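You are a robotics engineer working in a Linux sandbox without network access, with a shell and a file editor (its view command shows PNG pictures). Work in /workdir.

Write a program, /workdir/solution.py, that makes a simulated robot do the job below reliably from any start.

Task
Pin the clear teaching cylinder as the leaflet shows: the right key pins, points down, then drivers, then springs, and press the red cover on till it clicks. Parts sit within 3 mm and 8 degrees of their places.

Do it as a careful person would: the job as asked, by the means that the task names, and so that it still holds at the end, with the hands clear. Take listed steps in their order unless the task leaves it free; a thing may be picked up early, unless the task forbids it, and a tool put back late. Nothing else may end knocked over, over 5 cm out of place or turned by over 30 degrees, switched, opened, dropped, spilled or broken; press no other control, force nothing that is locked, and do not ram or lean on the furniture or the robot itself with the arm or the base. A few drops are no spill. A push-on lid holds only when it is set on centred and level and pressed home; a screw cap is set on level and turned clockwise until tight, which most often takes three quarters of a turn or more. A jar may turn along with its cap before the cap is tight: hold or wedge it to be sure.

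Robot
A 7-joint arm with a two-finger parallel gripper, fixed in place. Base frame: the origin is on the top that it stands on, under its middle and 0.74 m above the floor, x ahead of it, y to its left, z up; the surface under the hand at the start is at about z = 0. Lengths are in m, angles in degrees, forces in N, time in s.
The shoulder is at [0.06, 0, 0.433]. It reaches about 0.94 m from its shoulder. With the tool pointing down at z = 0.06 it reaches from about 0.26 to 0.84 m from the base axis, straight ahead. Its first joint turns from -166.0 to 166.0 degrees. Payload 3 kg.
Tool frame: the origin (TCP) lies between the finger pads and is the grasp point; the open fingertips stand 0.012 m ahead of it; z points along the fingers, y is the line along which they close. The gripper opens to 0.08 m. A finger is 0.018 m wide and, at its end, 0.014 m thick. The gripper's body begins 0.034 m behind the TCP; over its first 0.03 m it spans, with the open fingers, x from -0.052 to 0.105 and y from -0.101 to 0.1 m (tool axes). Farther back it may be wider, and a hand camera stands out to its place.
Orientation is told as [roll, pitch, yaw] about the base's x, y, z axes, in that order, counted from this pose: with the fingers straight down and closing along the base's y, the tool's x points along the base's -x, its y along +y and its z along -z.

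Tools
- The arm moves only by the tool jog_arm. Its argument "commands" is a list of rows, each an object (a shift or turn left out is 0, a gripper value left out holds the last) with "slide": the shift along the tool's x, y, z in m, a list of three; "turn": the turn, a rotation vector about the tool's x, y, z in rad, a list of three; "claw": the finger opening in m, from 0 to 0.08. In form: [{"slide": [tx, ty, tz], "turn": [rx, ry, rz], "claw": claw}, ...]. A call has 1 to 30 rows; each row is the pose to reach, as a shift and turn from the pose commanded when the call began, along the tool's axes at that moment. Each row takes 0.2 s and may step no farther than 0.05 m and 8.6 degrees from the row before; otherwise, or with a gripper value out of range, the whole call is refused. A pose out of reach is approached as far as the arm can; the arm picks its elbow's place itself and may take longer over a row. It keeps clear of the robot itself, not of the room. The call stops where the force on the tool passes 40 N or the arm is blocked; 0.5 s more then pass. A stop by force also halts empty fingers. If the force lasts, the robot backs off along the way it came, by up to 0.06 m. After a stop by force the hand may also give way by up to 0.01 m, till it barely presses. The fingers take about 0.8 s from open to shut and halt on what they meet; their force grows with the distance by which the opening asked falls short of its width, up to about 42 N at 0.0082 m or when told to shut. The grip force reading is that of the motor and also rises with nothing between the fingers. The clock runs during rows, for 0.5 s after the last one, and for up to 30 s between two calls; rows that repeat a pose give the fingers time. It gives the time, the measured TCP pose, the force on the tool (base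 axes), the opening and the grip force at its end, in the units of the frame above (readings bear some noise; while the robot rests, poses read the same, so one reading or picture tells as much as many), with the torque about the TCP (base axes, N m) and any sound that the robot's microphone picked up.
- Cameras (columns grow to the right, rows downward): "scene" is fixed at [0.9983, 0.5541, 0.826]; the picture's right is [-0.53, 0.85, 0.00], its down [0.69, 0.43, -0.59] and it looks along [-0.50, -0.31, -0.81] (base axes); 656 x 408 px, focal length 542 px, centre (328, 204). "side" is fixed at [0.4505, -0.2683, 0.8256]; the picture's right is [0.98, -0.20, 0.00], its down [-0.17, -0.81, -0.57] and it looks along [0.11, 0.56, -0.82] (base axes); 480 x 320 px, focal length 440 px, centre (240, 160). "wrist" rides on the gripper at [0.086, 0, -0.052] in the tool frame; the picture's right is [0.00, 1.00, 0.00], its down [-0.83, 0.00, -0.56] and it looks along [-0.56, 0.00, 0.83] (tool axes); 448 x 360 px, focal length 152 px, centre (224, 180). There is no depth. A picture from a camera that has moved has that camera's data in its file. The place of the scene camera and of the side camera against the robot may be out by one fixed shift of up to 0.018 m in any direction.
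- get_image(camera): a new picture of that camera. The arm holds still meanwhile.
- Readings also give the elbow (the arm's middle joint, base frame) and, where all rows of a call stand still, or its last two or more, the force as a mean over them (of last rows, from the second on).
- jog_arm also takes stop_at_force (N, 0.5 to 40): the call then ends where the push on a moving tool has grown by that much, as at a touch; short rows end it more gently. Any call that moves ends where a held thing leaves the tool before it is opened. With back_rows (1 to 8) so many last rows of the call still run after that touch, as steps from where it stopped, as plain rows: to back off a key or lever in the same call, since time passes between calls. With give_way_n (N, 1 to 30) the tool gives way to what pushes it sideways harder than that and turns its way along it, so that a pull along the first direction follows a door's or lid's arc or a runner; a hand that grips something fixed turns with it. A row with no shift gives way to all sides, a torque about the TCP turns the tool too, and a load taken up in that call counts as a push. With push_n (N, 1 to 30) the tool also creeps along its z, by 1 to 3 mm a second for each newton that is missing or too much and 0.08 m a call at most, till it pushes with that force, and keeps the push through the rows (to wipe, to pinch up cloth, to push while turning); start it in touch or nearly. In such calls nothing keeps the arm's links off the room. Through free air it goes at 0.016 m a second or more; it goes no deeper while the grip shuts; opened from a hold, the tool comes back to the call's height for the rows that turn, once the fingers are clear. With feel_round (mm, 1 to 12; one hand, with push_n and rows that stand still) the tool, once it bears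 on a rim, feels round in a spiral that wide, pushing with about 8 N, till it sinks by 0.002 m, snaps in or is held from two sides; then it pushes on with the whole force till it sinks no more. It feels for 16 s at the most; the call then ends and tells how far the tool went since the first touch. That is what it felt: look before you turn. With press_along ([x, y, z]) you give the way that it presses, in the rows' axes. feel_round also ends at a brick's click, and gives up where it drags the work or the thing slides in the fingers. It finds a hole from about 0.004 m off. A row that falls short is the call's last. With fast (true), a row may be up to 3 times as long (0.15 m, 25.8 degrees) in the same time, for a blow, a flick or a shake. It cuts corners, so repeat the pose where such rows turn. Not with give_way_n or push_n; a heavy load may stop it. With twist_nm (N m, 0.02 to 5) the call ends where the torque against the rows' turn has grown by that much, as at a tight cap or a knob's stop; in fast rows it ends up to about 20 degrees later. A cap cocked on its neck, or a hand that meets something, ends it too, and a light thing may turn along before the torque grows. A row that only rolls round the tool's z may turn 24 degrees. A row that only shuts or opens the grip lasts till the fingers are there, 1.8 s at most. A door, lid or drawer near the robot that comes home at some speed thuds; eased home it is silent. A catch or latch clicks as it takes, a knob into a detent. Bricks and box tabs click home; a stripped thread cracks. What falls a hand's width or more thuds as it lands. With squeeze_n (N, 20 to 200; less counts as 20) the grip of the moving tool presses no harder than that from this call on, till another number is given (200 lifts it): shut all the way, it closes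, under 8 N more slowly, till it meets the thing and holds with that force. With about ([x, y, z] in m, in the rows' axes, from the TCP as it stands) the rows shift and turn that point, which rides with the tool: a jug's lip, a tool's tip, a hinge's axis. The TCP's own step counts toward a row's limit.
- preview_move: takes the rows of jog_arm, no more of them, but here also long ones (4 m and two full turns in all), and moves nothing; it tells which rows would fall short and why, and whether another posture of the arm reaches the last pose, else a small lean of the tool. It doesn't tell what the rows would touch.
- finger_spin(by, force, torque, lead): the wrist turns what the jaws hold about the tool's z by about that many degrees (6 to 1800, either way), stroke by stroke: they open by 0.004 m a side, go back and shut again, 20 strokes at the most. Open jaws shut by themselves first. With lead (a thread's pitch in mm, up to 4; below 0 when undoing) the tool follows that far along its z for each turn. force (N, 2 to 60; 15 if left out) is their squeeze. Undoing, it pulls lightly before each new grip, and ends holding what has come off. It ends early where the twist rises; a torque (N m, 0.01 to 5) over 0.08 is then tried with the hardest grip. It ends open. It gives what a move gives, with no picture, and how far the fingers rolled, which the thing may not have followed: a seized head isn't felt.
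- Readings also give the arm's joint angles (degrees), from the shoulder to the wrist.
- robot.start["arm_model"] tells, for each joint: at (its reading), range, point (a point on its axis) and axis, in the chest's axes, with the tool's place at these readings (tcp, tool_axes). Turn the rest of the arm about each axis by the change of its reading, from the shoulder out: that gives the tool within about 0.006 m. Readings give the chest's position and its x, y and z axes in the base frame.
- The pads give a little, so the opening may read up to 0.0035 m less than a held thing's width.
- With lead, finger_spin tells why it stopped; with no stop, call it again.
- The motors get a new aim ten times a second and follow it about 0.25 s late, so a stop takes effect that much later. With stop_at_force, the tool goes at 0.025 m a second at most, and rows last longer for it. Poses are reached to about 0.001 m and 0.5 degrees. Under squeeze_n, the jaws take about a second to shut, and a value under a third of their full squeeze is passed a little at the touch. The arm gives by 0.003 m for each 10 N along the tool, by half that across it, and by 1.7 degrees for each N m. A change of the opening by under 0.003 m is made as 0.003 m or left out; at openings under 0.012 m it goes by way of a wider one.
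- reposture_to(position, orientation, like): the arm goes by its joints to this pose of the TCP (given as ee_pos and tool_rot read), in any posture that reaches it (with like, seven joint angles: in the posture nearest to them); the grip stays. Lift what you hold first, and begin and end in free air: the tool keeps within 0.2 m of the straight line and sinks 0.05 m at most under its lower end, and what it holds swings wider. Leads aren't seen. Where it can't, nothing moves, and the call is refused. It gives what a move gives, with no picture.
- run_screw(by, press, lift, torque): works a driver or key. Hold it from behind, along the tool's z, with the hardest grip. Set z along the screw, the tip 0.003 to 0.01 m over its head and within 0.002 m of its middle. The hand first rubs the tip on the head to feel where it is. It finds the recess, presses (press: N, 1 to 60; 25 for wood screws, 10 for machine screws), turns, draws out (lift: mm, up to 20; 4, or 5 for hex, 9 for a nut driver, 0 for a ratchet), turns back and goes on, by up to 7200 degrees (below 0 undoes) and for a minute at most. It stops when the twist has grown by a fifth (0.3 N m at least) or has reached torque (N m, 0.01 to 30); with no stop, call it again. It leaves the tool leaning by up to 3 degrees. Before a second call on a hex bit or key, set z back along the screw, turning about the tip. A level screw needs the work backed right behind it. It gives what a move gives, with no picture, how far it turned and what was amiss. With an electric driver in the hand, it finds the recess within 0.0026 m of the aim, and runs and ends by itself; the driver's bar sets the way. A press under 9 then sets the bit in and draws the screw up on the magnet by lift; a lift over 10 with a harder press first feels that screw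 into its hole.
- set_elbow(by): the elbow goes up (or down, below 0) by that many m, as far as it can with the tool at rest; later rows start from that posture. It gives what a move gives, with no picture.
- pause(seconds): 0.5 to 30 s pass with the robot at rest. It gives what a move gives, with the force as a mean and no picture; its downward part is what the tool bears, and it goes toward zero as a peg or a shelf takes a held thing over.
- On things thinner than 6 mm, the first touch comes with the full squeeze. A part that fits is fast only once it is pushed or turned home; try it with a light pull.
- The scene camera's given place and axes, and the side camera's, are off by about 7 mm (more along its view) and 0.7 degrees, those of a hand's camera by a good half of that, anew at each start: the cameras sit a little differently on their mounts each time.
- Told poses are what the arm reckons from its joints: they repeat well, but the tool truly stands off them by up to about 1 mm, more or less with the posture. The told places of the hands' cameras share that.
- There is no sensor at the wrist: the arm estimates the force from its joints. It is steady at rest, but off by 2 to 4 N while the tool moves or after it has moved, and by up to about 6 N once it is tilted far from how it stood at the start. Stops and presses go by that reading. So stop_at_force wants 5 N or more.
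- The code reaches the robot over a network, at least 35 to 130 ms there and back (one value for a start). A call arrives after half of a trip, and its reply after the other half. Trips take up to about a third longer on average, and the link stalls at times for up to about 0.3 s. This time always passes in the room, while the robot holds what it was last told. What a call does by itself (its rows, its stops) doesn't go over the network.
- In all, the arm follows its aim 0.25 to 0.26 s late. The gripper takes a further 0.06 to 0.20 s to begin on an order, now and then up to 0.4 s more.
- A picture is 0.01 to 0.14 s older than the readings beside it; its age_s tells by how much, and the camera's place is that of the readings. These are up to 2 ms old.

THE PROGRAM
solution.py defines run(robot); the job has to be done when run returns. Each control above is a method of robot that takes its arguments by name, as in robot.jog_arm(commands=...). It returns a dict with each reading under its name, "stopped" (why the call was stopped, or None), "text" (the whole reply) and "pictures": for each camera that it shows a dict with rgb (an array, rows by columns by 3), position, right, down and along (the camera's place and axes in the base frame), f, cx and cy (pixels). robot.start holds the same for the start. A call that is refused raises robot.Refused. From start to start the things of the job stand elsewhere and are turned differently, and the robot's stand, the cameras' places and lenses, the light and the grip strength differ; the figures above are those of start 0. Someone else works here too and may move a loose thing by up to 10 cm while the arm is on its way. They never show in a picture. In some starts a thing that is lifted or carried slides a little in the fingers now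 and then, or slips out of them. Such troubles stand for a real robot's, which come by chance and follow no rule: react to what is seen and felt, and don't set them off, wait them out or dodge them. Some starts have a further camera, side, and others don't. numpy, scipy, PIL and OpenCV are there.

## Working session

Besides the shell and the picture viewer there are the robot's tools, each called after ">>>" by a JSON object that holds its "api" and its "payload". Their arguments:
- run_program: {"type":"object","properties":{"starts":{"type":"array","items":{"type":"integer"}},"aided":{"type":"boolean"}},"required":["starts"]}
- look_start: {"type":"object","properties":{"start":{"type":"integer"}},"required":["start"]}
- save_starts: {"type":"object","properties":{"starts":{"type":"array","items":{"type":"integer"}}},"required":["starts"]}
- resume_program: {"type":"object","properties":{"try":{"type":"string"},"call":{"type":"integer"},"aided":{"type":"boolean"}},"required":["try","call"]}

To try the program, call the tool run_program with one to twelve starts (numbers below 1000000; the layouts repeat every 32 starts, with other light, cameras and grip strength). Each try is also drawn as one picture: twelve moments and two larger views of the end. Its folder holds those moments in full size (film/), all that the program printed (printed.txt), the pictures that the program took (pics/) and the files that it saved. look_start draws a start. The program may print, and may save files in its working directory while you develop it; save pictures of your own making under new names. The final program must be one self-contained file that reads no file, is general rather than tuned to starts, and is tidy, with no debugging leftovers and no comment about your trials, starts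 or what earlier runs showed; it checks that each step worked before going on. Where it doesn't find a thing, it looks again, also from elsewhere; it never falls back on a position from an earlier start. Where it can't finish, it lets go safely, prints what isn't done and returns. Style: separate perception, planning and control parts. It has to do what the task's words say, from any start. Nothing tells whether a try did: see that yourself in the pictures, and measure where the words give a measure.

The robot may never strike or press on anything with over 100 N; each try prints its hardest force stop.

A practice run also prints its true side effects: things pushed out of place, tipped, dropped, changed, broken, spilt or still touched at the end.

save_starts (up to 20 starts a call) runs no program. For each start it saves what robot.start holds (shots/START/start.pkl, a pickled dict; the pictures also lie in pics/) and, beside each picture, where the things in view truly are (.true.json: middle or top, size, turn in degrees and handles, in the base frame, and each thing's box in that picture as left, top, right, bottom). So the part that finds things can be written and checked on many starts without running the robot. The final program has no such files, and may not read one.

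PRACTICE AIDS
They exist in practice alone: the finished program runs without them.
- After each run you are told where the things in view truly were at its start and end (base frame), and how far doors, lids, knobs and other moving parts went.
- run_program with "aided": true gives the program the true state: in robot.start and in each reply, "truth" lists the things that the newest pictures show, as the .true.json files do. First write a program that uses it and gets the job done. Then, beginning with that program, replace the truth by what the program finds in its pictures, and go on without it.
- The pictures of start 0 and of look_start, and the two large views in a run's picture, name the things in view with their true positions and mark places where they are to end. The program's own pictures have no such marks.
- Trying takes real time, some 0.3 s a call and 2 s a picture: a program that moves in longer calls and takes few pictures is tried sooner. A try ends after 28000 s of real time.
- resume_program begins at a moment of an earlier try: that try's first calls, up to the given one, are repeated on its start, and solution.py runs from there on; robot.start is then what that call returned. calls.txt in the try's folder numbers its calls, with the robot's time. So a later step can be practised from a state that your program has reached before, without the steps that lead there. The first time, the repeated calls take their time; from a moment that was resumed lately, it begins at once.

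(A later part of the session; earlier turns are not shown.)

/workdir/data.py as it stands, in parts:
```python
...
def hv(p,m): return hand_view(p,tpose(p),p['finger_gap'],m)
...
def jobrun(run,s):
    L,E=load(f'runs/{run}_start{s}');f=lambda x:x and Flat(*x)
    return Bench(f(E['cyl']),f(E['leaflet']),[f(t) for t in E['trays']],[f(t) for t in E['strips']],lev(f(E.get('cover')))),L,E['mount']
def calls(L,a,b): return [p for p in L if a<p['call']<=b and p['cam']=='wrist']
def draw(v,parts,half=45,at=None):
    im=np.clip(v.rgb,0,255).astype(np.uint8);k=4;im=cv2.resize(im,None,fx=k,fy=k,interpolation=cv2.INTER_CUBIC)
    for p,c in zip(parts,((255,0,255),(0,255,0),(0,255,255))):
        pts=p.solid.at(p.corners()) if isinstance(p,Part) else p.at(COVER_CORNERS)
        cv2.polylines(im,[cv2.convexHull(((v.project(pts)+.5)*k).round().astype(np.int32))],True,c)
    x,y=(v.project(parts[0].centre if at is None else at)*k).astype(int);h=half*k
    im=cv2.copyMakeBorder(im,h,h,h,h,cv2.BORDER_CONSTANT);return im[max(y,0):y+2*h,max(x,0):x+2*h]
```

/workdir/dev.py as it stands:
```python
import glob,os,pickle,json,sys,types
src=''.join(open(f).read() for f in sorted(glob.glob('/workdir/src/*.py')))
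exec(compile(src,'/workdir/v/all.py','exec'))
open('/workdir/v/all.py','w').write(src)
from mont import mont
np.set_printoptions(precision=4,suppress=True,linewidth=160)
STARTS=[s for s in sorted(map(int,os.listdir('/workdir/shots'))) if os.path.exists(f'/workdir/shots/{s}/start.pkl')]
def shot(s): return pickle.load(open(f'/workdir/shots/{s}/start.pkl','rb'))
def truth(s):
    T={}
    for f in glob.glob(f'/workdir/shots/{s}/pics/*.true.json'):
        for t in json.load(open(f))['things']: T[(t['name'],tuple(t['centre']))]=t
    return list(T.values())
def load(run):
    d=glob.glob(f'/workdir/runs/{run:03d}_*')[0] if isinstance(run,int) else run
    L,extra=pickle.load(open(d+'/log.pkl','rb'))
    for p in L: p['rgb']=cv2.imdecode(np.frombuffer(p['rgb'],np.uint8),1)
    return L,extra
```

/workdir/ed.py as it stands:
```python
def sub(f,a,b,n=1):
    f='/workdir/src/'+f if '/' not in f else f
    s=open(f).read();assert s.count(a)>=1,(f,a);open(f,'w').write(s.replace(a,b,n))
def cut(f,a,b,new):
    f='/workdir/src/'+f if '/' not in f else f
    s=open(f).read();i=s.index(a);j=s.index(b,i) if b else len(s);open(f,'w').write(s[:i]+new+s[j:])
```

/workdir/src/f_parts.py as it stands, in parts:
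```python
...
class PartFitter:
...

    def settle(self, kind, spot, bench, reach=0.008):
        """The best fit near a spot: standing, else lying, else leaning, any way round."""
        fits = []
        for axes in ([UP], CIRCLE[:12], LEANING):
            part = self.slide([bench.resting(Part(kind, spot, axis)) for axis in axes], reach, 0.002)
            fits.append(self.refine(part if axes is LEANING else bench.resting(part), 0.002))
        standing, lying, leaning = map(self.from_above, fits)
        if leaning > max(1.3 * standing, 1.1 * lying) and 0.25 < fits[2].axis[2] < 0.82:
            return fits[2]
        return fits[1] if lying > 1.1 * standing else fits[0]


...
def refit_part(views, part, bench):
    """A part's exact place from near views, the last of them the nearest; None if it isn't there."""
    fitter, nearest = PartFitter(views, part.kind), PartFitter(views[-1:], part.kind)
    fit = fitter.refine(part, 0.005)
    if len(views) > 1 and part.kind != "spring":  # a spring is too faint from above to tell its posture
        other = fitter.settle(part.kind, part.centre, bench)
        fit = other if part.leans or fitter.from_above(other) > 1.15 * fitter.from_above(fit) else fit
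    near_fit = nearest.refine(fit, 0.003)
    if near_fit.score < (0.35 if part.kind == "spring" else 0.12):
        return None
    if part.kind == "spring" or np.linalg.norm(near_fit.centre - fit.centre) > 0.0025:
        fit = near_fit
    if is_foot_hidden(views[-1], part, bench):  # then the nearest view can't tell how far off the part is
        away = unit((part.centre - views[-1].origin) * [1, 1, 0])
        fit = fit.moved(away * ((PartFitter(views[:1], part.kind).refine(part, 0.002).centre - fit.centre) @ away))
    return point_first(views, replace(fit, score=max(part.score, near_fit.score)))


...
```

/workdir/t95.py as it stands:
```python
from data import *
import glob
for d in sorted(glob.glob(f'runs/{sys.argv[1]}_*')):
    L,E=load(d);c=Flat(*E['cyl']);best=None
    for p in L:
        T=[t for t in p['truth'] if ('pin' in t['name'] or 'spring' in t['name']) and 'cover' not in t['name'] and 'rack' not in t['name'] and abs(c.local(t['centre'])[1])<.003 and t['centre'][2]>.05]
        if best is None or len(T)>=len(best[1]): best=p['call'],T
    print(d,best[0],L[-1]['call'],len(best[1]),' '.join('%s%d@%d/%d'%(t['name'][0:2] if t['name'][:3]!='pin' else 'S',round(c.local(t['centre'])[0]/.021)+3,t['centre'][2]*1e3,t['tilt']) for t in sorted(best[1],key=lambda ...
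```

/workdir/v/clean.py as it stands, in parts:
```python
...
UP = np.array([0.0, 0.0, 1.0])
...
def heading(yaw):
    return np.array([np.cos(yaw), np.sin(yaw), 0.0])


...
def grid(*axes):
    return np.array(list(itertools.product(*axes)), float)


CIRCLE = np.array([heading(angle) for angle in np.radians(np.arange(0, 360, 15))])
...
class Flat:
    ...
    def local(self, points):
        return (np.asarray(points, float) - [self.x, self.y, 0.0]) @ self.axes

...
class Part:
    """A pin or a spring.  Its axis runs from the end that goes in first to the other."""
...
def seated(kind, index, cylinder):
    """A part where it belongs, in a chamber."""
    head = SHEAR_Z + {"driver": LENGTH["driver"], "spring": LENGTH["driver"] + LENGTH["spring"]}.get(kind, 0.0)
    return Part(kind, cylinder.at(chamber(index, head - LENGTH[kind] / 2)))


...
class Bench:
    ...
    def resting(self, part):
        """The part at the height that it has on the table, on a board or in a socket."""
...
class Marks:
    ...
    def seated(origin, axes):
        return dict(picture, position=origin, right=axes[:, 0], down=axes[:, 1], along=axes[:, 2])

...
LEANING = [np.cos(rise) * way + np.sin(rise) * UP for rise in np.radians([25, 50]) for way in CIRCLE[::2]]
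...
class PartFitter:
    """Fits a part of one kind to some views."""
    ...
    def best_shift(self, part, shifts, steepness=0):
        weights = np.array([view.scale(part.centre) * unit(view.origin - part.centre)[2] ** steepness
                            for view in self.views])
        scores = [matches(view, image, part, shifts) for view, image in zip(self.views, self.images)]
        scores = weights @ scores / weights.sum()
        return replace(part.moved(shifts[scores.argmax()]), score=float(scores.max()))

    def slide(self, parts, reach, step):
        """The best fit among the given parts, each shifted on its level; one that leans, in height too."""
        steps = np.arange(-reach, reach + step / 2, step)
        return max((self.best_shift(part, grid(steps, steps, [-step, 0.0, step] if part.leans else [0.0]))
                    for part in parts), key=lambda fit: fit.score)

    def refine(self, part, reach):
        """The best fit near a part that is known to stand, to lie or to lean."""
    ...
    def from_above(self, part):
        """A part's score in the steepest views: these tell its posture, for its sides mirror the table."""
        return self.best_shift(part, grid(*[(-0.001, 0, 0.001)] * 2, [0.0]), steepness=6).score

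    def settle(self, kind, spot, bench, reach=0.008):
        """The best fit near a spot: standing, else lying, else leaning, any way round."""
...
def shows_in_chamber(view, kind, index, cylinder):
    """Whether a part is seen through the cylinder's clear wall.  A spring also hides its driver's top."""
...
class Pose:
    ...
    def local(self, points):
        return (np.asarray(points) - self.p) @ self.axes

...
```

```bash
cd /workdir && cat > t102.py <<'E'
from data import *
B,L,m=jobrun('037',39);ims=[]
for a,b in ((300,307),(315,323),(331,339),(347,356)):
    V=[hv(p,m) for p in calls(L,a,b)]
    part=Part('driver',np.array([.4035,.0548,.015]));F_=PartFitter(V,'driver');fit=F_.refine(part,.005);o=F_.settle('driver',part.centre,B)
    print(len(V),fit.score,F_.from_above(fit),o.axis.round(2),o.score,F_.from_above(o),[t['centre'] for t in calls(L,a,b)[0]['truth'] if 'driver pin' in t['name']][-2:])
    ims+=[draw(v,[fit,o],30) for v in V[:2]]
cv2.imwrite('v/a.png',np.vstack([np.hstack(ims[:4]),np.hstack(ims[4:8])])[...,::-1])
E
python3 t102.py; sed -n 99,112p runs/037_start39/out.txt | cut -c1-250
```

```text
2 0.1911949952790107 0.12464724258307408 [-0.55 -0.38  0.75] 0.30145410970282893 0.19462289849298114 [[0.43, 0.267, 0.092], [0.416, 0.252, 0.092]]
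2 0.19515620222007812 0.12255193426657418 [-0.49 -0.45  0.75] 0.31231505943858723 0.2131896946459122 [[0.43, 0.267, 0.092], [0.416, 0.252, 0.092]]
2 0.1924048108965425 0.12291071033690032 [-0.44 -0.38  0.81] 0.294555176118658 0.17940793609878825 [[0.43, 0.267, 0.092], [0.416, 0.252, 0.092]]
2 0.2511204622861289 0.16195107046298696 [0. 0. 1.] 0.2511204622861289 0.16195107046298696 [[0.43, 0.267, 0.092], [0.416, 0.252, 0.092]]
  approach #300-307 opt[driver(403.5 54.8 15.0 0.42) P(403.5 54.8 25.5|38 0 0) g28] driver(403.5 54.8 15.0 0.42) -> None
  approach #307-315 pinch[driver_-145^48(402.9 52.8 14.8 0.45) P(401.2 51.7 27.7|35 0 0) g30] driver_-145^48(402.9 52.8 14.8 0.45) -> None
  approach #315-323 opt[driver(403.8 54.0 15.0 0.45) P(403.8 54.0 25.5|38 0 0) g28] driver(403.8 54.0 15.0 0.45) -> None
  approach #323-331 pinch[driver_-132^48(404.0 55.2 11.8 0.45) P(402.7 53.8 24.7|48 0 0) g30] driver_-132^48(404.0 55.2 11.8 0.45) -> None
  approach #331-339 opt[driver(403.9 54.6 15.0 0.51) P(403.9 54.6 25.5|37 0 0) g28] driver(403.9 54.6 15.0 0.51) -> None
  approach #339-347 pinch[driver_-144^51(403.0 53.3 13.4 0.51) P(401.4 52.1 26.3|36 0 0) g30] driver_-144^51(403.0 53.3 13.4 0.51) -> None
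  approach #347-355 opt[driver(403.9 54.4 15.0 0.51) P(403.9 54.4 25.5|38 0 0) g28] driver(403.9 54.4 15.0 0.51) -> opt[driver(403.9 54.3 15.0 0.51) P(403.9 54.3 25.5|38 0 0) g28] err [-0.1  0.4  0. ] brass 
  take #355-357 opt[driver(403.9 54.3 15.0 0.51) P(403.9 54.3 25.5|38 0 0) g28] -> driver_0^-90(0.8 -0.0 10.9 0.51)
 fetch #300-358 driver 4 -> driver_0^-90(0.8 -0.0 10.9 0.51)
  check_cylinder #362-362  -> None F(445.4 281.8 44.9) inhand [ 0.5  0.2 10.4] tilt 0
 insert #358-366 driver_0^-90(0.8 -0.0 10.9 0.51) 4 -> True
  check_cylinder #367-367  -> None F(445.4 282.0 45.0)
 is_in #366-367 driver 4 -> True
fill #276-367 driver 4 -> None
```

View /workdir/v/a.png

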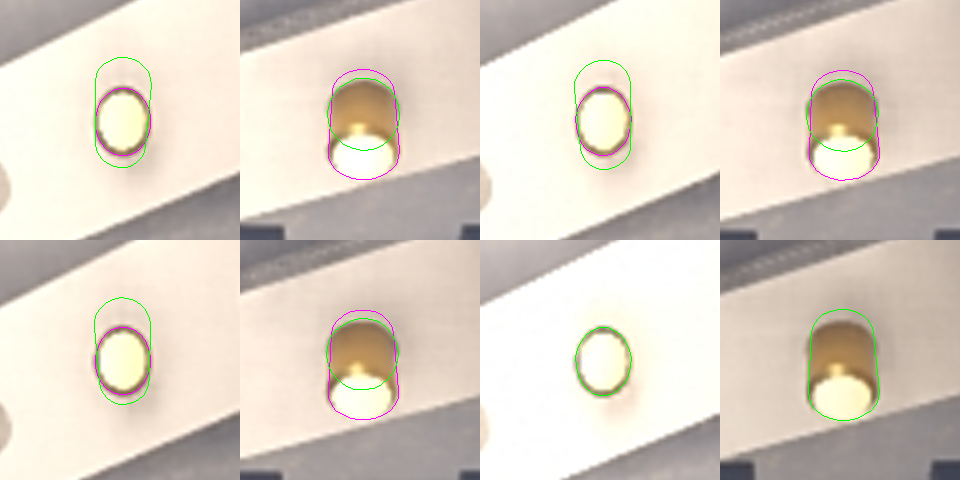

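```bash
cd /workdir && python3 - <<'E'
from ed import *
sub('f_parts.py','''        fit = other if part.leans or fitter.from_above(other) > 1.15 * fitter.from_above(fit) else fit
''','''        if part.leans or fitter.from_above(other) > max(1.15 * fitter.from_above(fit), 0.25):
            fit = other
''')
E
sed -n '/fill #[0-9]*-[0-9]* green/,/fill #[0-9]*-[0-9]* blue/p' runs/037_start39/out.txt | grep -v check_cyl | cut -c1-260 | sed -n 12,40p; echo; grep -B8 -A22 -m1 "insert.*False" runs/037_start81/out.txt | grep -v check_cyl | cut -c1-240
```

```text
 is_in #96-97 purple 2 -> True
fill #78-97 purple 2 -> None
  approach #97-102 opt[yellow(513.6 206.7 16.5 0.27) P(513.6 206.7 27.0|135 0 0) g28] yellow(513.6 206.7 16.5 0.27) -> None
  approach #102-108 pinch[yellow_-43^51(510.8 206.5 21.6 0.62) P(512.8 204.7 35.8|137 0 0) g30] yellow_-43^51(510.8 206.5 21.6 0.62) -> pinch[yellow_-52^51(510.9 207.8 21.6 0.64) P(512.9 206.0 35.8|137 0 0) g30] err [-4.1 -1.4 -4.6] yellow
  take #108-110 pinch[yellow_-52^51(510.9 207.8 21.6 0.64) P(512.9 206.0 35.8|137 0 0) g30] -> yellow_0^-52(-2.8 0.0 14.9 0.64)
   lower #120-121 P(714.7 352.4 21.6|-43 -30 0) -> False P(714.8 352.6 30.4|-43 -30 0) [0.7, -1.2, 0.6] 
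  lay_down #111-123 yellow_0^-52(-2.8 0.0 14.9 0.64) -> True
  approach #123-137 opt[yellow_137(721.9 345.7 7.0 0.64) P(714.3 352.8 17.0|137 37 0) g28] yellow_137(721.9 345.7 7.0 0.64) -> None
  choose #137-137 yellow 3 -> None
 fetch #97-137 yellow 3 -> None
 let_go #137-138 -> None
 tour #138-161 -> [9]
 survey #161-161 [9] -> None F(445.9 283.0 44.8) S(633.7 521.0 8.1|-0.2 0.0 22.2) 1 2 blue(503.2 19.7 15.5 0.69) driver(286.2 273.4 11.0 0.57) yellow_130(756.7 280.1 7.0 0.42) orange(449.4 145.3 13.5 0.41) pink(565.4 183.3 22.5 0.26) driver(333.3 98.9 15.0 0.4
 all_on_table #161-161 yellow -> True
  approach #161-171 opt[yellow_130(756.7 280.1 7.0 0.42) P(749.9 288.0 17.0|131 37 0) g28] yellow_130(756.7 280.1 7.0 0.42) -> opt[yellow_130(755.8 280.5 7.0 0.75) P(749.0 288.4 17.0|131 37 0) g28] err [-0.4 -0.2 -0.3] yellow
  take #171-173 opt[yellow_130(755.8 280.5 7.0 0.75) P(749.0 288.4 17.0|131 37 0) g28] -> yellow_-180^-37(1.8 0.0 14.4 0.75)
 fetch #161-174 yellow 3 -> yellow_-180^-37(1.8 0.0 14.4 0.75)
 insert #174-181 yellow_-180^-37(1.8 0.0 14.4 0.75) 3 -> True
 is_in #181-182 yellow 3 -> True
fill #97-182 yellow 3 -> None
  approach #182-192 opt[blue(503.2 19.7 15.5 0.69) P(503.2 19.7 29.0|30 0 0) g28] blue(503.2 19.7 15.5 0.69) -> opt[blue(503.9 20.3 15.5 0.76) P(503.9 20.3 29.0|30 0 0) g28] err [-0.9 -0.2  0.5] blue k
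  take #192-194 opt[blue(503.9 20.3 15.5 0.76) P(503.9 20.3 29.0|30 0 0) g28] -> blue_180^-90(0.1 0.0 14.0 0.76)
 fetch #182-195 blue 4 -> blue_180^-90(0.1 0.0 14.0 0.76)
  lower #198-199 P(475.3 313.0 141.5|-45 -0 0) -> False P(475.5 312.7 153.3|-45 0 0) [-0.7, 0.3, -0.4] 
  bear_down #199-200 -> False P(474.7 311.0 140.7|-46 -0 0) [1.3, 1.4, -0.9] it sank and bears again, or is held from two sides
 insert #195-202 blue_180^-90(0.1 0.0 14.0 0.76) 4 -> True
 is_in #202-203 blue 4 -> True
fill #182-203 blue 4 -> None

 is_in #184-185 driver 1 -> True
fill #168-185 driver 1 -> None
  approach #185-192 opt[driver(398.2 714.4 15.0 0.35) P(398.2 713.9 26.5|82 -7 0) g28] driver(398.2 714.4 15.0 0.35) -> opt[driver(397.7 713.6 15.0 0.52) P(397.7 713.2 26.5|82 -7 0) g28] err [ 0.4  0.2 -0. ] brass 
  take #192-194 opt[driver(397.7 713.6 15.0 0.52) P(397.7 713.2 26.5|82 -7 0) g28] -> driver_-180^-83(1.6 -0.0 12.1 0.52)
 fetch #185-195 driver 2 -> driver_-180^-83(1.6 -0.0 12.1 0.52)
   move #195-196 P(331.5 494.2 180.0|135 -7 0) -> False P(378.0 647.3 179.6|98 -7 -0) [-0.3, 0.0, 0.9] the held thing left the tool
  travel #195-196 P(331.5 494.2 180.0|135 -7 0) -> False
 insert #195-196 driver_-180^-83(1.6 -0.0 12.1 0.52) 2 -> False
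 let_go #196-199 -> None
 tour #199-225 -> [10]
 survey #225-225 [10] -> None F(331.6 494.1 -135.0) S(43.3 406.6 8.4|0.2 -0.1 77.9) 1 2 orange(335.7 630.2 13.5 0.39) driver(391.4 692.4 15.0 0.36) driver(474.8 615.1 15.0 0.41) driver(423.3 681.1 15.0 0.42) pink(223.7 593.6 22.5 0.26) spri
 all_on_table #225-225 driver -> True
  approach #225-235 opt[driver(423.3 681.1 15.0 0.42) P(423.3 681.1 25.5|112 0 0) g28] driver(423.3 681.1 15.0 0.42) -> opt[driver(423.4 680.4 15.0 0.42) P(423.4 680.4 25.5|112 0 0) g28] err [-0.6  0.4  0. ] brass 
  take #235-237 opt[driver(423.4 680.4 15.0 0.42) P(423.4 680.4 25.5|112 0 0) g28] -> driver_180^-90(1.1 0.0 10.9 0.42)
 fetch #225-238 driver 2 -> driver_180^-90(1.1 0.0 10.9 0.42)
 insert #238-244 driver_180^-90(1.1 0.0 10.9 0.42) 2 -> True
 is_in #244-245 driver 2 -> True
fill #185-245 driver 2 -> None
  approach #245-255 opt[driver(474.8 615.1 15.0 0.41) P(474.8 615.1 25.5|68 0 0) g28] driver(474.8 615.1 15.0 0.41) -> opt[driver(475.2 614.6 15.0 0.45) P(475.2 614.6 25.5|68 0 0) g28] err [-0.3  1.   0. ] brass 
  take #255-257 opt[driver(475.2 614.6 15.0 0.45) P(475.2 614.6 25.5|68 0 0) g28] -> driver_0^-90(0.2 -0.0 11.4 0.45)
 fetch #245-258 driver 3 -> driver_0^-90(0.2 -0.0 11.4 0.45)
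 insert #258-266 driver_0^-90(0.2 -0.0 11.4 0.45) 3 -> True
 is_in #266-267 driver 3 -> True
fill #245-267 driver 3 -> None
  approach #267-274 opt[driver(391.4 692.4 15.0 0.36) P(391.4 692.4 25.5|75 0 0) g28] driver(391.4 692.4 15.0 0.36) -> None
  approach #274-280 opt[driver(393.4 695.9 15.0 0.36) P(393.4 695.9 25.5|75 0 0) g28] driver(393.4 695.9 15.0 0.36) -> opt[driver(393.6 697.7 15.0 0.37) P(393.6 697.7 25.5|75 0 0) g28] err [-5.7  0.9  7. ] brass 
```

```bash
cd /workdir && cat > t103.py <<'E'
from data import *
import re
def parse(t):
    m=re.match(r'([a-z]+)(?:_(-?\d+))?(?:\^(-?\d+))?\??\(([-\d. ]+)\)',t);x=list(map(float,m[4].split()))
    p=Part(m[1],np.array(x[:3])/1e3,score=x[3])
    if m[2]: e=np.radians(float(m[3] or 0));p.axis=np.cos(e)*heading(np.radians(float(m[2])))+np.sin(e)*UP
    return p
N=grid(*[(-0.001, 0, 0.001)] * 2, [0.0]);out=[]
for d in sorted(glob.glob('runs/0[23][4567]_start*'))[int(sys.argv[1])::2]:
    run,s=d[5:8],int(d.split('start')[1])
    try: B,L,m=jobrun(run,s)
    except Exception: continue
    for l in open(d+'/out.txt'):
        g=re.match(r'\s*approach #(\d+)-(\d+) .*\] (\S+\([-\d. ]+\)) ->',l)
        if not g: continue
        part=parse(g[3]);P=calls(L,int(g[1]),int(g[2]))
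        if len(P)<2 or part.kind=='spring' or not P[0]['truth']: continue
        T=[t for p in P for t in p['truth'] if 'pin' in t['name'] and 'rack' not in t['name'] and np.linalg.norm((np.array(t['centre'])-part.centre)[:2])<.012]
        if not T: continue
        V=[hv(p,m) for p in P];f=PartFitter(V,part.kind);fits=[]
        for axes in ([UP],CIRCLE[:12],LEANING):
            q=f.slide([B.resting(Part(part.kind,part.centre,a)) for a in axes],.008,.002);fits.append(f.refine(q if axes is LEANING else B.resting(q),.002))
        out.append((run,s,int(g[1]),part.kind,T[0]['tilt'],[f.from_above(q) for q in fits],[f.best_shift(q,N,steepness=60).score for q in fits],fits[2].axis[2]))
pickle.dump(out,open(f'v/post{sys.argv[1]}.pkl','wb'))
E
(OMP_NUM_THREADS=1 timeout 570 python3 t103.py 0 & OMP_NUM_THREADS=1 timeout 570 python3 t103.py 1; wait) 2>&1 | tail -n 3
cat > t104.py <<'E'
import pickle,numpy as np
O=pickle.load(open('v/post0.pkl','rb'))+pickle.load(open('v/post1.pkl','rb'));print(len(O))
for r,s,c,k,tilt,(a,b,l),top,z in O:
    v='lean' if l>max(1.3*a,1.1*b) and .25<z<.82 else 'lie' if b>1.1*a else 'stand'
    t='stand' if tilt<10 or tilt>170 else 'lie' if abs(tilt-90)<7 else 'lean'
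    if v!=t or t=='lean': print(r,s,c,k,tilt,t,v,np.round([a,b,l],2),np.round(top,2))
print('lying top min',sorted(round(o[6][1],2) for o in O if abs(o[4]-90)<7)[:8])
E
python3 t104.py
```

```text
287
037 39 102 yellow 0 stand lean [0.15 0.18 0.2 ] [0.04 0.07 0.1 ]
037 39 258 driver 0 stand lie [0.16 0.19 0.2 ] [0.12 0.17 0.13]
037 39 300 driver 0 stand lean [0.12 0.16 0.19] [0.08 0.13 0.13]
037 39 315 driver 0 stand lean [0.12 0.17 0.22] [0.08 0.15 0.16]
037 39 331 driver 0 stand lean [0.12 0.14 0.18] [0.08 0.11 0.11]
024 4 239 driver 41 lean lean [0.43 0.49 0.66] [0.49 0.46 0.65]
lying top min [0.52, 0.65, 0.65, 0.66, 0.68]
```

```bash
cd /workdir && grep -n "settle(" src/*.py && python3 - <<'E'
from ed import *
sub('f_parts.py','''    def settle(self, kind, spot, bench, reach=0.008):
        """The best fit near a spot: standing, else lying, else leaning, any way round."""''','''    def settle(self, kind, spot, bench, least=0.0):
        """The best fit near a spot: standing; or lying or leaning any way round, if that has the least score."""''')
sub('f_parts.py','for axis in axes], reach, 0.002)','for axis in axes], 0.008, 0.002)')
sub('f_parts.py','max(1.3 * standing, 1.1 * lying) and','max(1.3 * standing, 1.1 * lying, least) and')
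sub('f_parts.py','lying > 1.1 * standing else','lying > max(1.1 * standing, least) else')
sub('f_parts.py','''        other = fitter.settle(part.kind, part.centre, bench)
        if part.leans or fitter.from_above(other) > max(1.15 * fitter.from_above(fit), 0.25):
''','''        other = fitter.settle(part.kind, part.centre, bench, least=0.3)  # glare on a top lowers all scores
        if part.leans or fitter.from_above(other) > 1.15 * fitter.from_above(fit):
''')
sub('f_parts.py','standing; or lying or leaning any way round, if that has the least score."""','standing, unless lying or leaning scores better, and over `least`."""')
E
sed -n '/approach #274-280/,/^fill/p' runs/037_start81/out.txt | cut -c1-330; cat src/b_view.py src/c_cyl.py
```

```text
src/f_parts.py:108:    def settle(self, kind, spot, bench, reach=0.008):
src/f_parts.py:144:        part = PartFitter(views, kind).settle(kind, spot, bench)
src/f_parts.py:162:    part = PartFitter(views, "spring").settle("spring", spot, bench)
src/f_parts.py:211:        other = fitter.settle(part.kind, part.centre, bench)
  approach #274-280 opt[driver(393.4 695.9 15.0 0.36) P(393.4 695.9 25.5|75 0 0) g28] driver(393.4 695.9 15.0 0.36) -> opt[driver(393.6 697.7 15.0 0.37) P(393.6 697.7 25.5|75 0 0) g28] err [-5.7  0.9  7. ] brass 
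  take #280-282 opt[driver(393.6 697.7 15.0 0.37) P(393.6 697.7 25.5|75 0 0) g28] -> driver_180^-90(0.4 0.0 10.9 0.37)
 fetch #267-283 driver 4 -> driver_180^-90(0.4 0.0 10.9 0.37)
  check_cylinder #285-285  -> None F(331.7 493.7 -134.7) inhand [6.3 0.1 4.2] tilt 0
 insert #283-289 driver_180^-90(0.4 0.0 10.9 0.37) 4 -> True
  check_cylinder #290-290  -> None F(331.8 493.7 -134.5)
  check_cylinder #293-293  -> None F(332.0 494.1 -134.2)
 is_in #289-293 driver 4 -> False
 let_go #293-294 -> None
 tour #294-322 -> [10]
 survey #322-322 [10] -> None F(332.0 494.1 -134.2) S(44.5 406.0 8.0|0.0 0.0 78.1) 1 2 orange(336.7 630.8 13.5 0.46) pink(223.5 594.5 22.5 0.21) spring(65.9 509.8 12.0 0.53) spring(150.2 463.7 16.0 0.52) spring(199.5 487.5 12.0 0.51) spring(393.1 346.9 12.0 0.47) spring(244.7 413.2 12.0 0.44)
 all_on_table #322-322 driver -> False
  check_cylinder #323-323  -> None F(332.0 494.1 -134.2)
  check_cylinder #326-326  -> None F(331.7 494.4 -134.7)
 is_in #322-326 driver 4 -> False
 clear_top #326-345 driver -> False
fill #267-345 driver 4 -> None
# =============================================================================
# Perception
# =============================================================================

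def read_pixels(image, pixels):
    """An image's values at fractional pixels; zero outside it."""
    pixels = np.atleast_2d(np.clip(pixels, -10, 1e4)).astype(np.float32)
    rows = pixels.reshape(-1, *pixels.shape[-2:])
    values = cv2.remap(image, rows[..., 0], rows[..., 1], cv2.INTER_LINEAR)
    return values.reshape(pixels.shape[:-1] + image.shape[2:])


class View:
    """A picture with its camera.  `mount` corrects the told place and axes."""

    def __init__(self, picture, mount=None, hidden=None):
        self.rgb = np.ascontiguousarray(picture["rgb"], dtype=np.float32)
        u, _, vt = np.linalg.svd(np.array([picture[k] for k in ("right", "down", "along")]).T)
        self.told = np.array(picture["position"], float), u @ vt
        self.f = picture["f"]
        self.centre = np.array([picture["cx"], picture["cy"]]) - 0.5
        self.free = np.ones(self.rgb.shape[:2], np.float32)
        if hidden is not None:
            self.free[hidden] = 0.0
        self.set_mount(np.zeros(6) if mount is None else mount)

    def set_mount(self, mount):
        origin, axes = self.told
        self.origin = origin + axes @ mount[:3]
        self.axes = axes @ Rotation.from_rotvec(mount[3:]).as_matrix()

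    def project(self, points):
        local = (np.asarray(points) - self.origin) @ self.axes
        return local[..., :2] / np.maximum(local[..., 2:], 1e-4) * self.f + self.centre

    def rays(self, pixels):
        xy = (np.asarray(pixels, float) - self.centre) / self.f
        return np.concatenate([xy, np.ones_like(xy[..., :1])], -1) @ self.axes.T

    def on_level(self, pixels, z):
        rays = self.rays(pixels)
        return self.origin + rays * (z - self.origin[2]) / np.minimum(rays[..., 2:], -1e-3)

    def scale(self, point):
        """Pixels for each metre at a point."""
        return self.f / max((point - self.origin) @ self.axes[:, 2], 1e-3)

    def sample(self, image, points):
        """The values of a picture-sized array where the points appear; zero outside."""
        return read_pixels(image, self.project(points))

    def sees(self, points):
        return self.sample(self.free, points) > 0.99

    def hide(self, points):
        """Mask the part of the picture that a convex thing with these corners takes up."""
        depths = (points - self.origin) @ self.axes[:, 2] - 0.01
        cuts = [a + (b - a) * da / (da - db)
                for (a, da), (b, db) in itertools.combinations(zip(points, depths), 2) if da * db < 0]
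        corners = np.array(list(points[depths > 0]) + cuts)
        if len(corners) > 2:
            cv2.fillConvexPoly(self.free, cv2.convexHull(np.round(self.project(corners)).astype(np.int32)), 0.0)

    @property
    def white(self):
        return self.rgb.min(2)

    @property
    def grey(self):
        return self.rgb.mean(2)

    @property
    def brass(self):
        return self.rgb @ np.array([0.7, 0.3, -1.0], np.float32)

    @cached_property
    def tint(self):
        """Colour as a plane vector: its direction is the hue, its length the saturation."""
        tint = self.rgb @ np.float32([[1, 0], [-0.5, 0.866], [-0.5, -0.866]])
        grey = self.grey
        levels, sample = grey[self.free > 0][::5], tint[self.free > 0][::5]
        bands = np.array_split(np.argsort(levels), 6)[:5]
        for channel in (0, 1):  # most things are grey: take off the cast that they have at each brightness
            tint[..., channel] -= np.interp(grey, [np.median(levels[band]) for band in bands],
                                            [np.median(sample[band, channel]) for band in bands])
        return tint / (self.rgb.max(2, keepdims=True) + 10)

    @cached_property
    def wire(self):
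        """High where thin dark and bright lines lie close together, as in a spring."""
        tone, disc = np.log(self.grey + 10), cv2.getStructuringElement(cv2.MORPH_ELLIPSE, (5, 5))
        lines = cv2.morphologyEx(tone, cv2.MORPH_CLOSE, disc) - cv2.morphologyEx(tone, cv2.MORPH_OPEN, disc)
        grain = np.median(lines[self.free > 0])
        return np.tanh(np.maximum(blur(lines, 0.6) - grain, 0) / (0.06 + 2.5 * grain))

    def evidence(self, kind):
        """From 0 to 1, how much each pixel looks like a part of that kind."""
        if kind == "spring":
            return self.wire
        along, across = np.moveaxis(self.tint @ turn("z", np.radians(HUE[kind]))[:2, :2], 2, 0)
        return np.tanh(np.maximum(along - 0.7 * np.abs(across), 0) / 0.3).astype(np.float32)


def blur(image, sigma):
    return cv2.GaussianBlur(image, (0, 0), sigma)


class Chart:
    """A square patch of a level plane, on which pictures are laid out as seen from above."""

    def __init__(self, centre, half, cell):
        self.cell = cell
        self.corner = np.asarray(centre[:2]) - half
        steps = np.arange(int(2 * half / cell) + 1) * cell
        self.x, self.y = np.meshgrid(self.corner[0] + steps, self.corner[1] + steps)

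    def points(self, z):
        return np.stack([self.x, self.y, np.full_like(self.x, z)], -1)

    def lay_out(self, view, image, z):
        return view.sample(image, self.points(z))

    def read(self, chart, points):
        cells = (points[:, :2] - self.corner) / self.cell
        return ndimage.map_coordinates(chart, cells.T[::-1], order=1)

    def mean_over(self, chart, local, yaw):
        """At each cell, the chart's mean over a pattern of points turned by yaw."""
        cells = np.round((local @ turn("z", yaw).T)[:, :2] / self.cell).astype(int)
        reach = np.abs(cells).max()
        kernel = np.zeros((2 * reach + 1, 2 * reach + 1), np.float32)
        np.add.at(kernel, (cells[:, 1] + reach, cells[:, 0] + reach), 1.0 / len(cells))
        return cv2.filter2D(chart, -1, kernel, borderType=cv2.BORDER_CONSTANT)

    def best_places(self, score_at, yaws, count, apart):
        """The best (score, place) pairs, no two of them nearer than `apart`."""
        best = np.full(self.x.shape, -np.inf, np.float32)
        best_yaw = np.zeros_like(best)
        for yaw in yaws:
            score = score_at(yaw)
            best_yaw[score > best] = yaw
            best = np.maximum(best, score)
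        places = []
        for _ in range(count):
            i = np.unravel_index(best.argmax(), best.shape)
            places.append((float(best[i]), Flat(self.x[i], self.y[i], float(best_yaw[i]))))
            best[np.hypot(self.x - self.x[i], self.y - self.y[i]) < apart] = -np.inf
        return places


def rectangle_rim(size, spacing, corner=0.002):
    """Points along a rectangle's sides, and the outward normals there."""
    points, normals = [], []
    for axis, sign in itertools.product((0, 1), (-1, 1)):
        reach = size[1 - axis] / 2 - corner
        for along in np.linspace(-reach, reach, max(3, int(2 * reach / spacing))):
            point, normal = np.zeros(3), np.zeros(3)
            point[axis], point[1 - axis], normal[axis] = sign * size[axis] / 2, along, sign
            points.append(point)
            normals.append(normal)
    return np.array(points), np.array(normals)


def ridge_offsets(profiles, step, width, reach):
    """Offset and strength of the brightest line that crosses each profile."""
    sigma = width / step
    return peak_offsets(-ndimage.gaussian_filter1d(profiles, sigma, axis=1, order=2) * sigma ** 2,
                        step, reach)


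def peak_offsets(response, step, reach):
    """Offset from the middle and height of each row's peak; no height if it has none."""
    middle, span = response.shape[1] // 2, int(round(reach / step))
    index = response[:, middle - span:middle + span + 1].argmax(1) + middle - span
    before, peak, after = (response[np.arange(len(index)), index + k] for k in (-1, 0, 1))
    fine = np.clip(0.5 * (before - after) / np.minimum(before - 2 * peak + after, -1e-6), -1, 1)
    return (index - middle + fine) * step, np.where((peak >= before) & (peak >= after), peak, 0.0)


@dataclass
class Marks:
    """Pixels at which the lines of a model were found, with the lines' normals."""
    local: np.ndarray
    pixels: np.ndarray
    normals: np.ndarray

    @staticmethod
    def found(view, local, points, normals, tangents, offsets, good):
        along = view.project(points + 1e-4 * tangents) - view.project(points)
        across = unit(np.stack([along[:, 1], -along[:, 0]], 1) + 1e-12)
        pixels = view.project(points + offsets[:, None] * normals)
        return Marks(local[good], pixels[good], across[good])

    def misses(self, view, points):
        return ((view.project(points) - self.pixels) * self.normals).sum(1)


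def robust_fit(residuals, start, scale=0.3):
    return least_squares(residuals, start, loss="cauchy", f_scale=scale, x_scale=1e-3, max_nfev=60).x


def outline(view, solid, corners, spacing):
    """Points of a convex thing (its own frame) on its outline in a view, and the normals there."""
    pixels = view.project(solid.at(corners))
    hull = cv2.convexHull(pixels.astype(np.float32), returnPoints=False)[:, 0]
    sides = pixels[np.roll(hull, -1)] - pixels[hull]
    ends = np.r_[0, np.cumsum(np.linalg.norm(sides, axis=1))]
    along = np.interp(np.linspace(0, ends[-1], int(np.clip(ends[-1] / spacing, 24, 300)), endpoint=False),
                      ends, np.arange(len(ends)))
    side, share = along.astype(int), (along % 1)[:, None]
    return (corners[hull[side]] * (1 - share) + corners[np.roll(hull, -1)[side]] * share,
            unit(sides[side, ::-1] * [1, -1] + 1e-12))


def mark_outline(view, image, solid, corners, reach):
    """Find where an image falls off across a thing's outline; also how many points were in sight."""
    step = 0.25
    local, normals = outline(view, solid, corners, 2.0)
    pixels = view.project(solid.at(local))
    lines = pixels[:, None] + np.arange(-reach - 2, reach + 2.1, step)[None, :, None] * normals[:, None]
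    falls = -ndimage.gaussian_filter1d(read_pixels(image, lines), 0.7 / step, axis=1, order=1) / step
    offsets, strength = peak_offsets(falls, step, reach)
    seen = (read_pixels(view.free, lines) > 0.99).all(1)
    good = seen & (strength > 4.0)
    return Marks(local[good], (pixels + offsets[:, None] * normals)[good], normals[good]), seen.sum()


def fit_outline(views, stages, guess, corners, leeway):
    """A convex thing near a guess, and by how many pixels each point of its outline is missed.

    The guess may be off by about `leeway` along and about its axes.  Each stage gives the
    views' images, how far from the outline to search in them, and the size of a fair miss.
    """
    def misses(x):
        solid = guess.changed(x * leeway)
        return np.concatenate([m.misses(view, solid.at(m.local)) for view, (m, _) in zip(views, found)])

    x = np.zeros(6)
    for images, reach, scale in stages:
        found = [mark_outline(view, image, guess.changed(x * leeway), corners, reach)
                 for view, image in zip(views, images)]
        if sum(len(marks.local) for marks, _ in found) < 20:
            return guess, np.array([np.inf])
        for _ in range(3):
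            weights = 1 / np.hypot(1, misses(x) / scale)
            x = least_squares(lambda x: np.r_[weights * misses(x), x], x).x
    unmarked = sum(seen - len(marks.local) for marks, seen in found)
    return guess.changed(x * leeway), np.r_[np.abs(misses(x)), [np.inf] * unmarked]


def hand_view(picture, pose, gap, mount):
    """A view from the hand camera, placed by the tool's pose, with the palm and the fingers masked."""
    def seated(origin, axes):
        return dict(picture, position=origin, right=axes[:, 0], down=axes[:, 1], along=axes[:, 2])

    bare = View(seated(CAMERA_PLACE, CAMERA_AXES), mount)
    hidden = np.zeros(bare.free.shape, np.uint8)
    hidden[int(bare.project([0.022, 0.0, -0.032])[1]):] = 1
    for side in (-1, 1):
        for part in (FINGER[:, 2] > -0.0091, FINGER[:, 2] < -0.0089):
            corners = bare.project((FINGER[part] + [0, gap / 2, 0]) * [1, side, 1])
            cv2.fillConvexPoly(hidden, cv2.convexHull(np.round(corners).astype(np.int32)), 1)
    margin = 5 if mount.any() else 15
    return View(seated(pose.at(CAMERA_PLACE), pose.axes @ CAMERA_AXES), mount,
                cv2.dilate(hidden, np.ones((margin, margin), np.uint8)) > 0)


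# ---- The cylinder -----------------------------------------------------------

def top_pattern():
    """Points and normals of the white outline and the brass rings, and which are brass."""
    points, normals = rectangle_rim(OUTLINE, 0.0025)
    angles = np.radians(np.r_[np.linspace(28, 152, 12), np.linspace(208, 332, 12)])
    radial = np.array([heading(a) for a in angles])
    rings = np.concatenate([chamber(k, 0.0) + RING_RADIUS * radial for k in range(5)])
    is_ring = np.arange(len(points) + len(rings)) >= len(points)
    return np.r_[points, rings] + TOP_Z * UP, np.r_[normals, np.tile(radial, (5, 1))], is_ring


TOP_POINTS, TOP_NORMALS, IS_RING = top_pattern()


def search_cylinder(view, centre, half, count=1):
    """Likely places of the cylinder in a patch, each with a score of about 0 to 1."""
    chart = Chart(centre, half, 0.0015)
    lines = []
    for image, full in ((view.white, 20.0), (view.brass, 8.0)):
        laid = chart.lay_out(view, image, TOP_Z)
        ridges = np.clip((blur(laid, 0.6) - blur(laid, 2.0)) / full, -1, 1)
        lines.append(ridges * (chart.lay_out(view, view.free, TOP_Z) > 0.99))
    rings = TOP_POINTS[IS_RING]
    sides = [TOP_POINTS[~IS_RING & (sign * TOP_POINTS[:, 1] > 0)] for sign in (-1, 1)]

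    def score_at(yaw):
        terms = [chart.mean_over(lines[0], side, yaw) for side in sides]
        terms.append(chart.mean_over(lines[1], rings, yaw))
        return np.cbrt(np.prod(np.maximum(terms, 0), 0))

    places = chart.best_places(score_at, np.radians(np.arange(0, 180, 2.0)), count, 0.06)
    return [(score, bow_first(view, place)) for score, place in places]


def bow_first(view, place):
    """Of the two ways round, the one that has the key's bow where it is seen."""
    angles = np.linspace(0, np.pi, 15)
    arc = np.stack([np.cos(angles), 0 * angles, np.sin(angles)], 1)
    bow = np.concatenate([BOW_CENTRE + share * BOW_RADIUS * arc for share in (0.5, 0.7, 0.9)])
    brass = view.brass - np.median(view.brass)
    return max((place, place.reversed()), key=lambda p: np.median(view.sample(brass, p.at(bow))))


def mark_top(view, points, normals, reach):
    """Find the outline and the rings near the given points of the cylinder's top."""
    step = 0.00025
    across = np.arange(-reach - 0.003, reach + 0.003 + step / 2, step)
    lines = points[:, None] + across[None, :, None] * normals[:, None]
    profiles = np.where(IS_RING[:, None], view.sample(view.brass, lines), view.sample(view.white, lines))
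    offsets, strength = ridge_offsets(profiles, step, 0.0008, reach)
    seen = view.sees(lines).all(1)
    good = seen & (strength > np.where(IS_RING, 3.0, 6.0))
    return Marks.found(view, TOP_POINTS, points, normals, np.cross(normals, UP), offsets, good), seen


def fit_cylinder(view, guess, reach=0.012, free_height=False):
    """The cylinder's place near a guess, with the marks that show it; None if it isn't there."""
    lines = [np.clip((image - blur(image, 2.5)) / full, -1, 1)
             for image, full in ((view.white, 20.0), (view.brass, 10.0))]
    steps = np.arange(-reach, reach + 1e-6, 0.001)
    lifts = np.arange(-0.012, 0.0121, 0.002) if free_height else [0.0]
    shifts = np.array(list(itertools.product(steps, steps, [0.0])))
    best = -np.inf, None
    for lift, swing in itertools.product(lifts, np.radians([-4, -2, 0, 2, 4])):
        points = replace(guess, yaw=guess.yaw + swing).at(TOP_POINTS[::3] + lift * UP) + shifts[:, None]
        ring = IS_RING[::3]
        score = view.sample(lines[0], points[:, ~ring]).sum(1) + view.sample(lines[1], points[:, ring]).sum(1)
        if score.max() > best[0]:
            dx, dy, _ = shifts[score.argmax()]
            best = score.max(), np.array([guess.x + dx, guess.y + dy, guess.yaw + swing, lift])

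    def misses(x):
        lift_penalty = 0.0 if free_height else x[3] / 0.002
        return np.r_[marks.misses(view, Flat(*x[:3]).at(marks.local + x[3] * UP)), lift_penalty]

    x = best[1]
    for search in (0.002, 0.001):
        place = Flat(*x[:3])
        marks, seen = mark_top(view, place.at(TOP_POINTS + x[3] * UP), TOP_NORMALS @ place.axes.T, search)
        if len(marks.local) < 50:
            return None
        x = robust_fit(misses, x)
    if (np.abs(misses(x)) < 0.5).sum() < max(45, 0.45 * seen.sum()):
        return None
    return Flat(*x[:3]), marks


def calibrate_mount(views, all_marks, guess):
    """The hand camera's true seat on its mount, and the cylinder's place, from several views."""
    def misses(x):
        terms = []
        for view, marks in zip(views, all_marks):
            view.set_mount(x[3:])
            terms.append(marks.misses(view, Flat(*x[:3]).at(marks.local)))
        return np.concatenate(terms)

    x = np.r_[guess.x, guess.y, guess.yaw, np.zeros(6)]
    for scale in (10.0, 2.0, 0.5, 0.3, 0.3):
        weights = 1 / np.hypot(1, misses(x) / scale)
        x = least_squares(lambda x: np.r_[weights * misses(x), x[3:] / 0.005], x, x_scale=1e-3).x
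    return x[3:], Flat(*x[:3]), float(np.median(np.abs(misses(x))))


def calibrate(shots, guess):
    """The mount and the cylinder's place from pictures of the hand camera; None if they don't agree."""
    mount = np.zeros(6)
    for first in (True, False, False):
        views = [hand_view(*shot, mount) for shot in (shots[:4] if first else shots)]
        fits = [fit_cylinder(view, guess, 0.016 if first else 0.004, first) for view in views]
        seen = [(view, fit[1]) for view, fit in zip(views, fits) if fit]
        if len(seen) < (2 if first else 3):
            return None
        mount, guess, miss = calibrate_mount(*zip(*seen), guess)
    return (mount, guess) if miss < 0.35 else None
```

```bash
cd /workdir && python3 t95.py 037 | cut -c1-300; cat > t105.py <<'E'
from data import *
B,L,m=jobrun('037',81);ims=[]
for p in calls(L,266,345):
    T=[(np.round(B.cylinder.local(t['centre'])*1e3).tolist(),t['tilt']) for t in p['truth'] if 'driver pin' in t['name']]
    if p['call']<295 or p['call']>322: print(p['call'],T)
for c in (272,274,278,280):
    for p in calls(L,c-2,c):
        ims.append(draw(hv(p,m),[Part('driver',np.array([.3936,.6977,.015]))],30))
ims=ims[:4]
for p in calls(L,284,293)+calls(L,322,326)[:1]:
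    v=hv(p,m);ims.append(draw(v,[seated('driver',4,B.cylinder)],30));print(p['call'],shows_in_chamber(v,'driver',4,B.cylinder))
cv2.imwrite('v/a.png',np.vstack([np.hstack(ims[:4]),np.hstack(ims[4:8])])[...,::-1])
E
python3 t105.py
```

```text
runs/037_start34 809 809 15 gr1@67/0 br1@92/0 S1@115/0 re2@70/0 br2@92/0 S2@115/0 pu3@64/0 br3@92/0 S3@115/0 ye4@69/0 br4@92/0 S4@115/0 bl5@66/0 br5@92/0 S5@115/0
runs/037_start37 447 447 15 gr1@67/0 br1@92/0 S1@115/0 re2@70/0 br2@92/0 S2@115/0 pu3@64/0 br3@92/0 S3@115/0 ye4@69/0 br4@92/0 S4@115/0 bl5@66/0 br5@92/0 S5@115/0
runs/037_start39 488 488 15 gr1@67/0 br1@92/0 S1@115/0 re2@70/0 br2@92/0 S2@115/0 pu3@64/0 br3@92/0 S3@115/0 ye4@69/0 br4@92/0 S4@115/0 bl5@66/0 br5@92/0 S5@115/0
runs/037_start42 353 353 15 gr1@67/0 br1@92/0 S1@115/0 re2@70/0 br2@92/0 S2@115/0 pu3@64/0 br3@92/0 S3@115/0 ye4@69/0 br4@92/0 S4@115/0 bl5@66/0 br5@92/0 S5@115/0
runs/037_start44 388 388 15 gr1@67/0 br1@92/180 S1@115/0 re2@70/0 br2@92/0 S2@115/0 pu3@64/0 br3@92/0 S3@115/0 ye4@69/0 br4@92/0 S4@115/0 bl5@66/0 br5@92/0 S5@115/0
runs/037_start46 347 347 15 gr1@67/0 br1@92/0 S1@115/0 re2@70/0 br2@92/0 S2@115/0 pu3@64/0 br3@92/0 S3@115/0 ye4@69/0 br4@92/0 S4@115/0 bl5@66/0 br5@92/0 S5@115/0
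runs/037_start81 463 463 15 gr1@67/0 br1@92/0 S1@115/0 re2@70/0 br2@92/0 S2@115/0 pu3@64/0 br3@92/0 S3@115/0 ye4@69/0 br4@92/0 S4@115/0 bl5@66/0 br5@92/0 S5@115/0
runs/037_start82 457 457 15 gr1@67/0 br1@92/0 S1@115/0 re2@70/0 br2@92/0 S2@115/0 pu3@64/0 br3@92/0 S3@115/0 ye4@69/0 br4@92/0 S4@115/0 bl5@66/0 br5@92/0 S5@115/0
267 [([-184.0, -94.0, 22.0], 0), ([0.0, 0.0, 92.0], 0), ([-21.0, 0.0, 92.0], 0), ([21.0, -0.0, 92.0], 0), ([-42.0, 1.0, 92.0], 0)]
270 [([-184.0, -94.0, 22.0], 0), ([0.0, 0.0, 92.0], 0), ([-21.0, 0.0, 92.0], 0), ([21.0, -0.0, 92.0], 0), ([-42.0, 1.0, 92.0], 0)]
274 [([-184.0, -94.0, 22.0], 0), ([0.0, 0.0, 92.0], 0), ([-21.0, 0.0, 92.0], 0), ([21.0, -0.0, 92.0], 0), ([-42.0, 1.0, 92.0], 0)]
277 [([-184.0, -94.0, 22.0], 0), ([0.0, 0.0, 92.0], 0), ([-21.0, 0.0, 92.0], 0), ([21.0, -0.0, 92.0], 0), ([-42.0, 1.0, 92.0], 0)]
280 [([-184.0, -94.0, 22.0], 0), ([0.0, 0.0, 92.0], 0), ([-21.0, 0.0, 92.0], 0), ([21.0, -0.0, 92.0], 0), ([-42.0, 1.0, 92.0], 0)]
285 [([43.0, 6.0, 176.0], 0), ([0.0, 0.0, 92.0], 0), ([-21.0, 0.0, 92.0], 0), ([21.0, -0.0, 92.0], 0), ([-42.0, 1.0, 92.0], 0)]
290 [([43.0, 5.0, 139.0], 0), ([0.0, 0.0, 92.0], 0), ([-21.0, 0.0, 92.0], 0), ([21.0, -0.0, 92.0], 0), ([-42.0, 1.0, 92.0], 0)]
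293 [([43.0, 5.0, 139.0], 0), ([0.0, 0.0, 92.0], 0), ([-21.0, 0.0, 92.0], 0), ([21.0, -0.0, 92.0], 0), ([-42.0, 1.0, 92.0], 0)]
323 [([43.0, 5.0, 139.0], 0), ([0.0, 0.0, 92.0], 0), ([-21.0, 0.0, 92.0], 0), ([21.0, -0.0, 92.0], 0), ([-42.0, 1.0, 92.0], 0)]
326 [([43.0, 5.0, 139.0], 0), ([0.0, 0.0, 92.0], 0), ([-21.0, 0.0, 92.0], 0), ([21.0, -0.0, 92.0], 0), ([-42.0, 1.0, 92.0], 0)]
285 False
290 False
293 False
323 FalseTraceback (most recent call last):
  File "/workdir/t105.py", line 12, in <module>
    cv2.imwrite('v/a.png',np.vstack([np.hstack(ims[:4]),np.hstack(ims[4:8])])[...,::-1])
                          ~~~~~~~~~^^^^^^^^^^^^^^^^^^^^^^^^^^^^^^^^^^^^^^^^^^
    return _nx.concatenate(arrs, 0, dtype=dtype, casting=casting)
           ~~~~~~~~~~~~~~~^^^^^^^^^^^^^^^^^^^^^^^^^^^^^^^^^^^^^^^
ValueError: all the input array dimensions except for the concatenation axis must match exactly, but along dimension 1, the array at index 0 has size 960 and the array at index 1 has size 720
```

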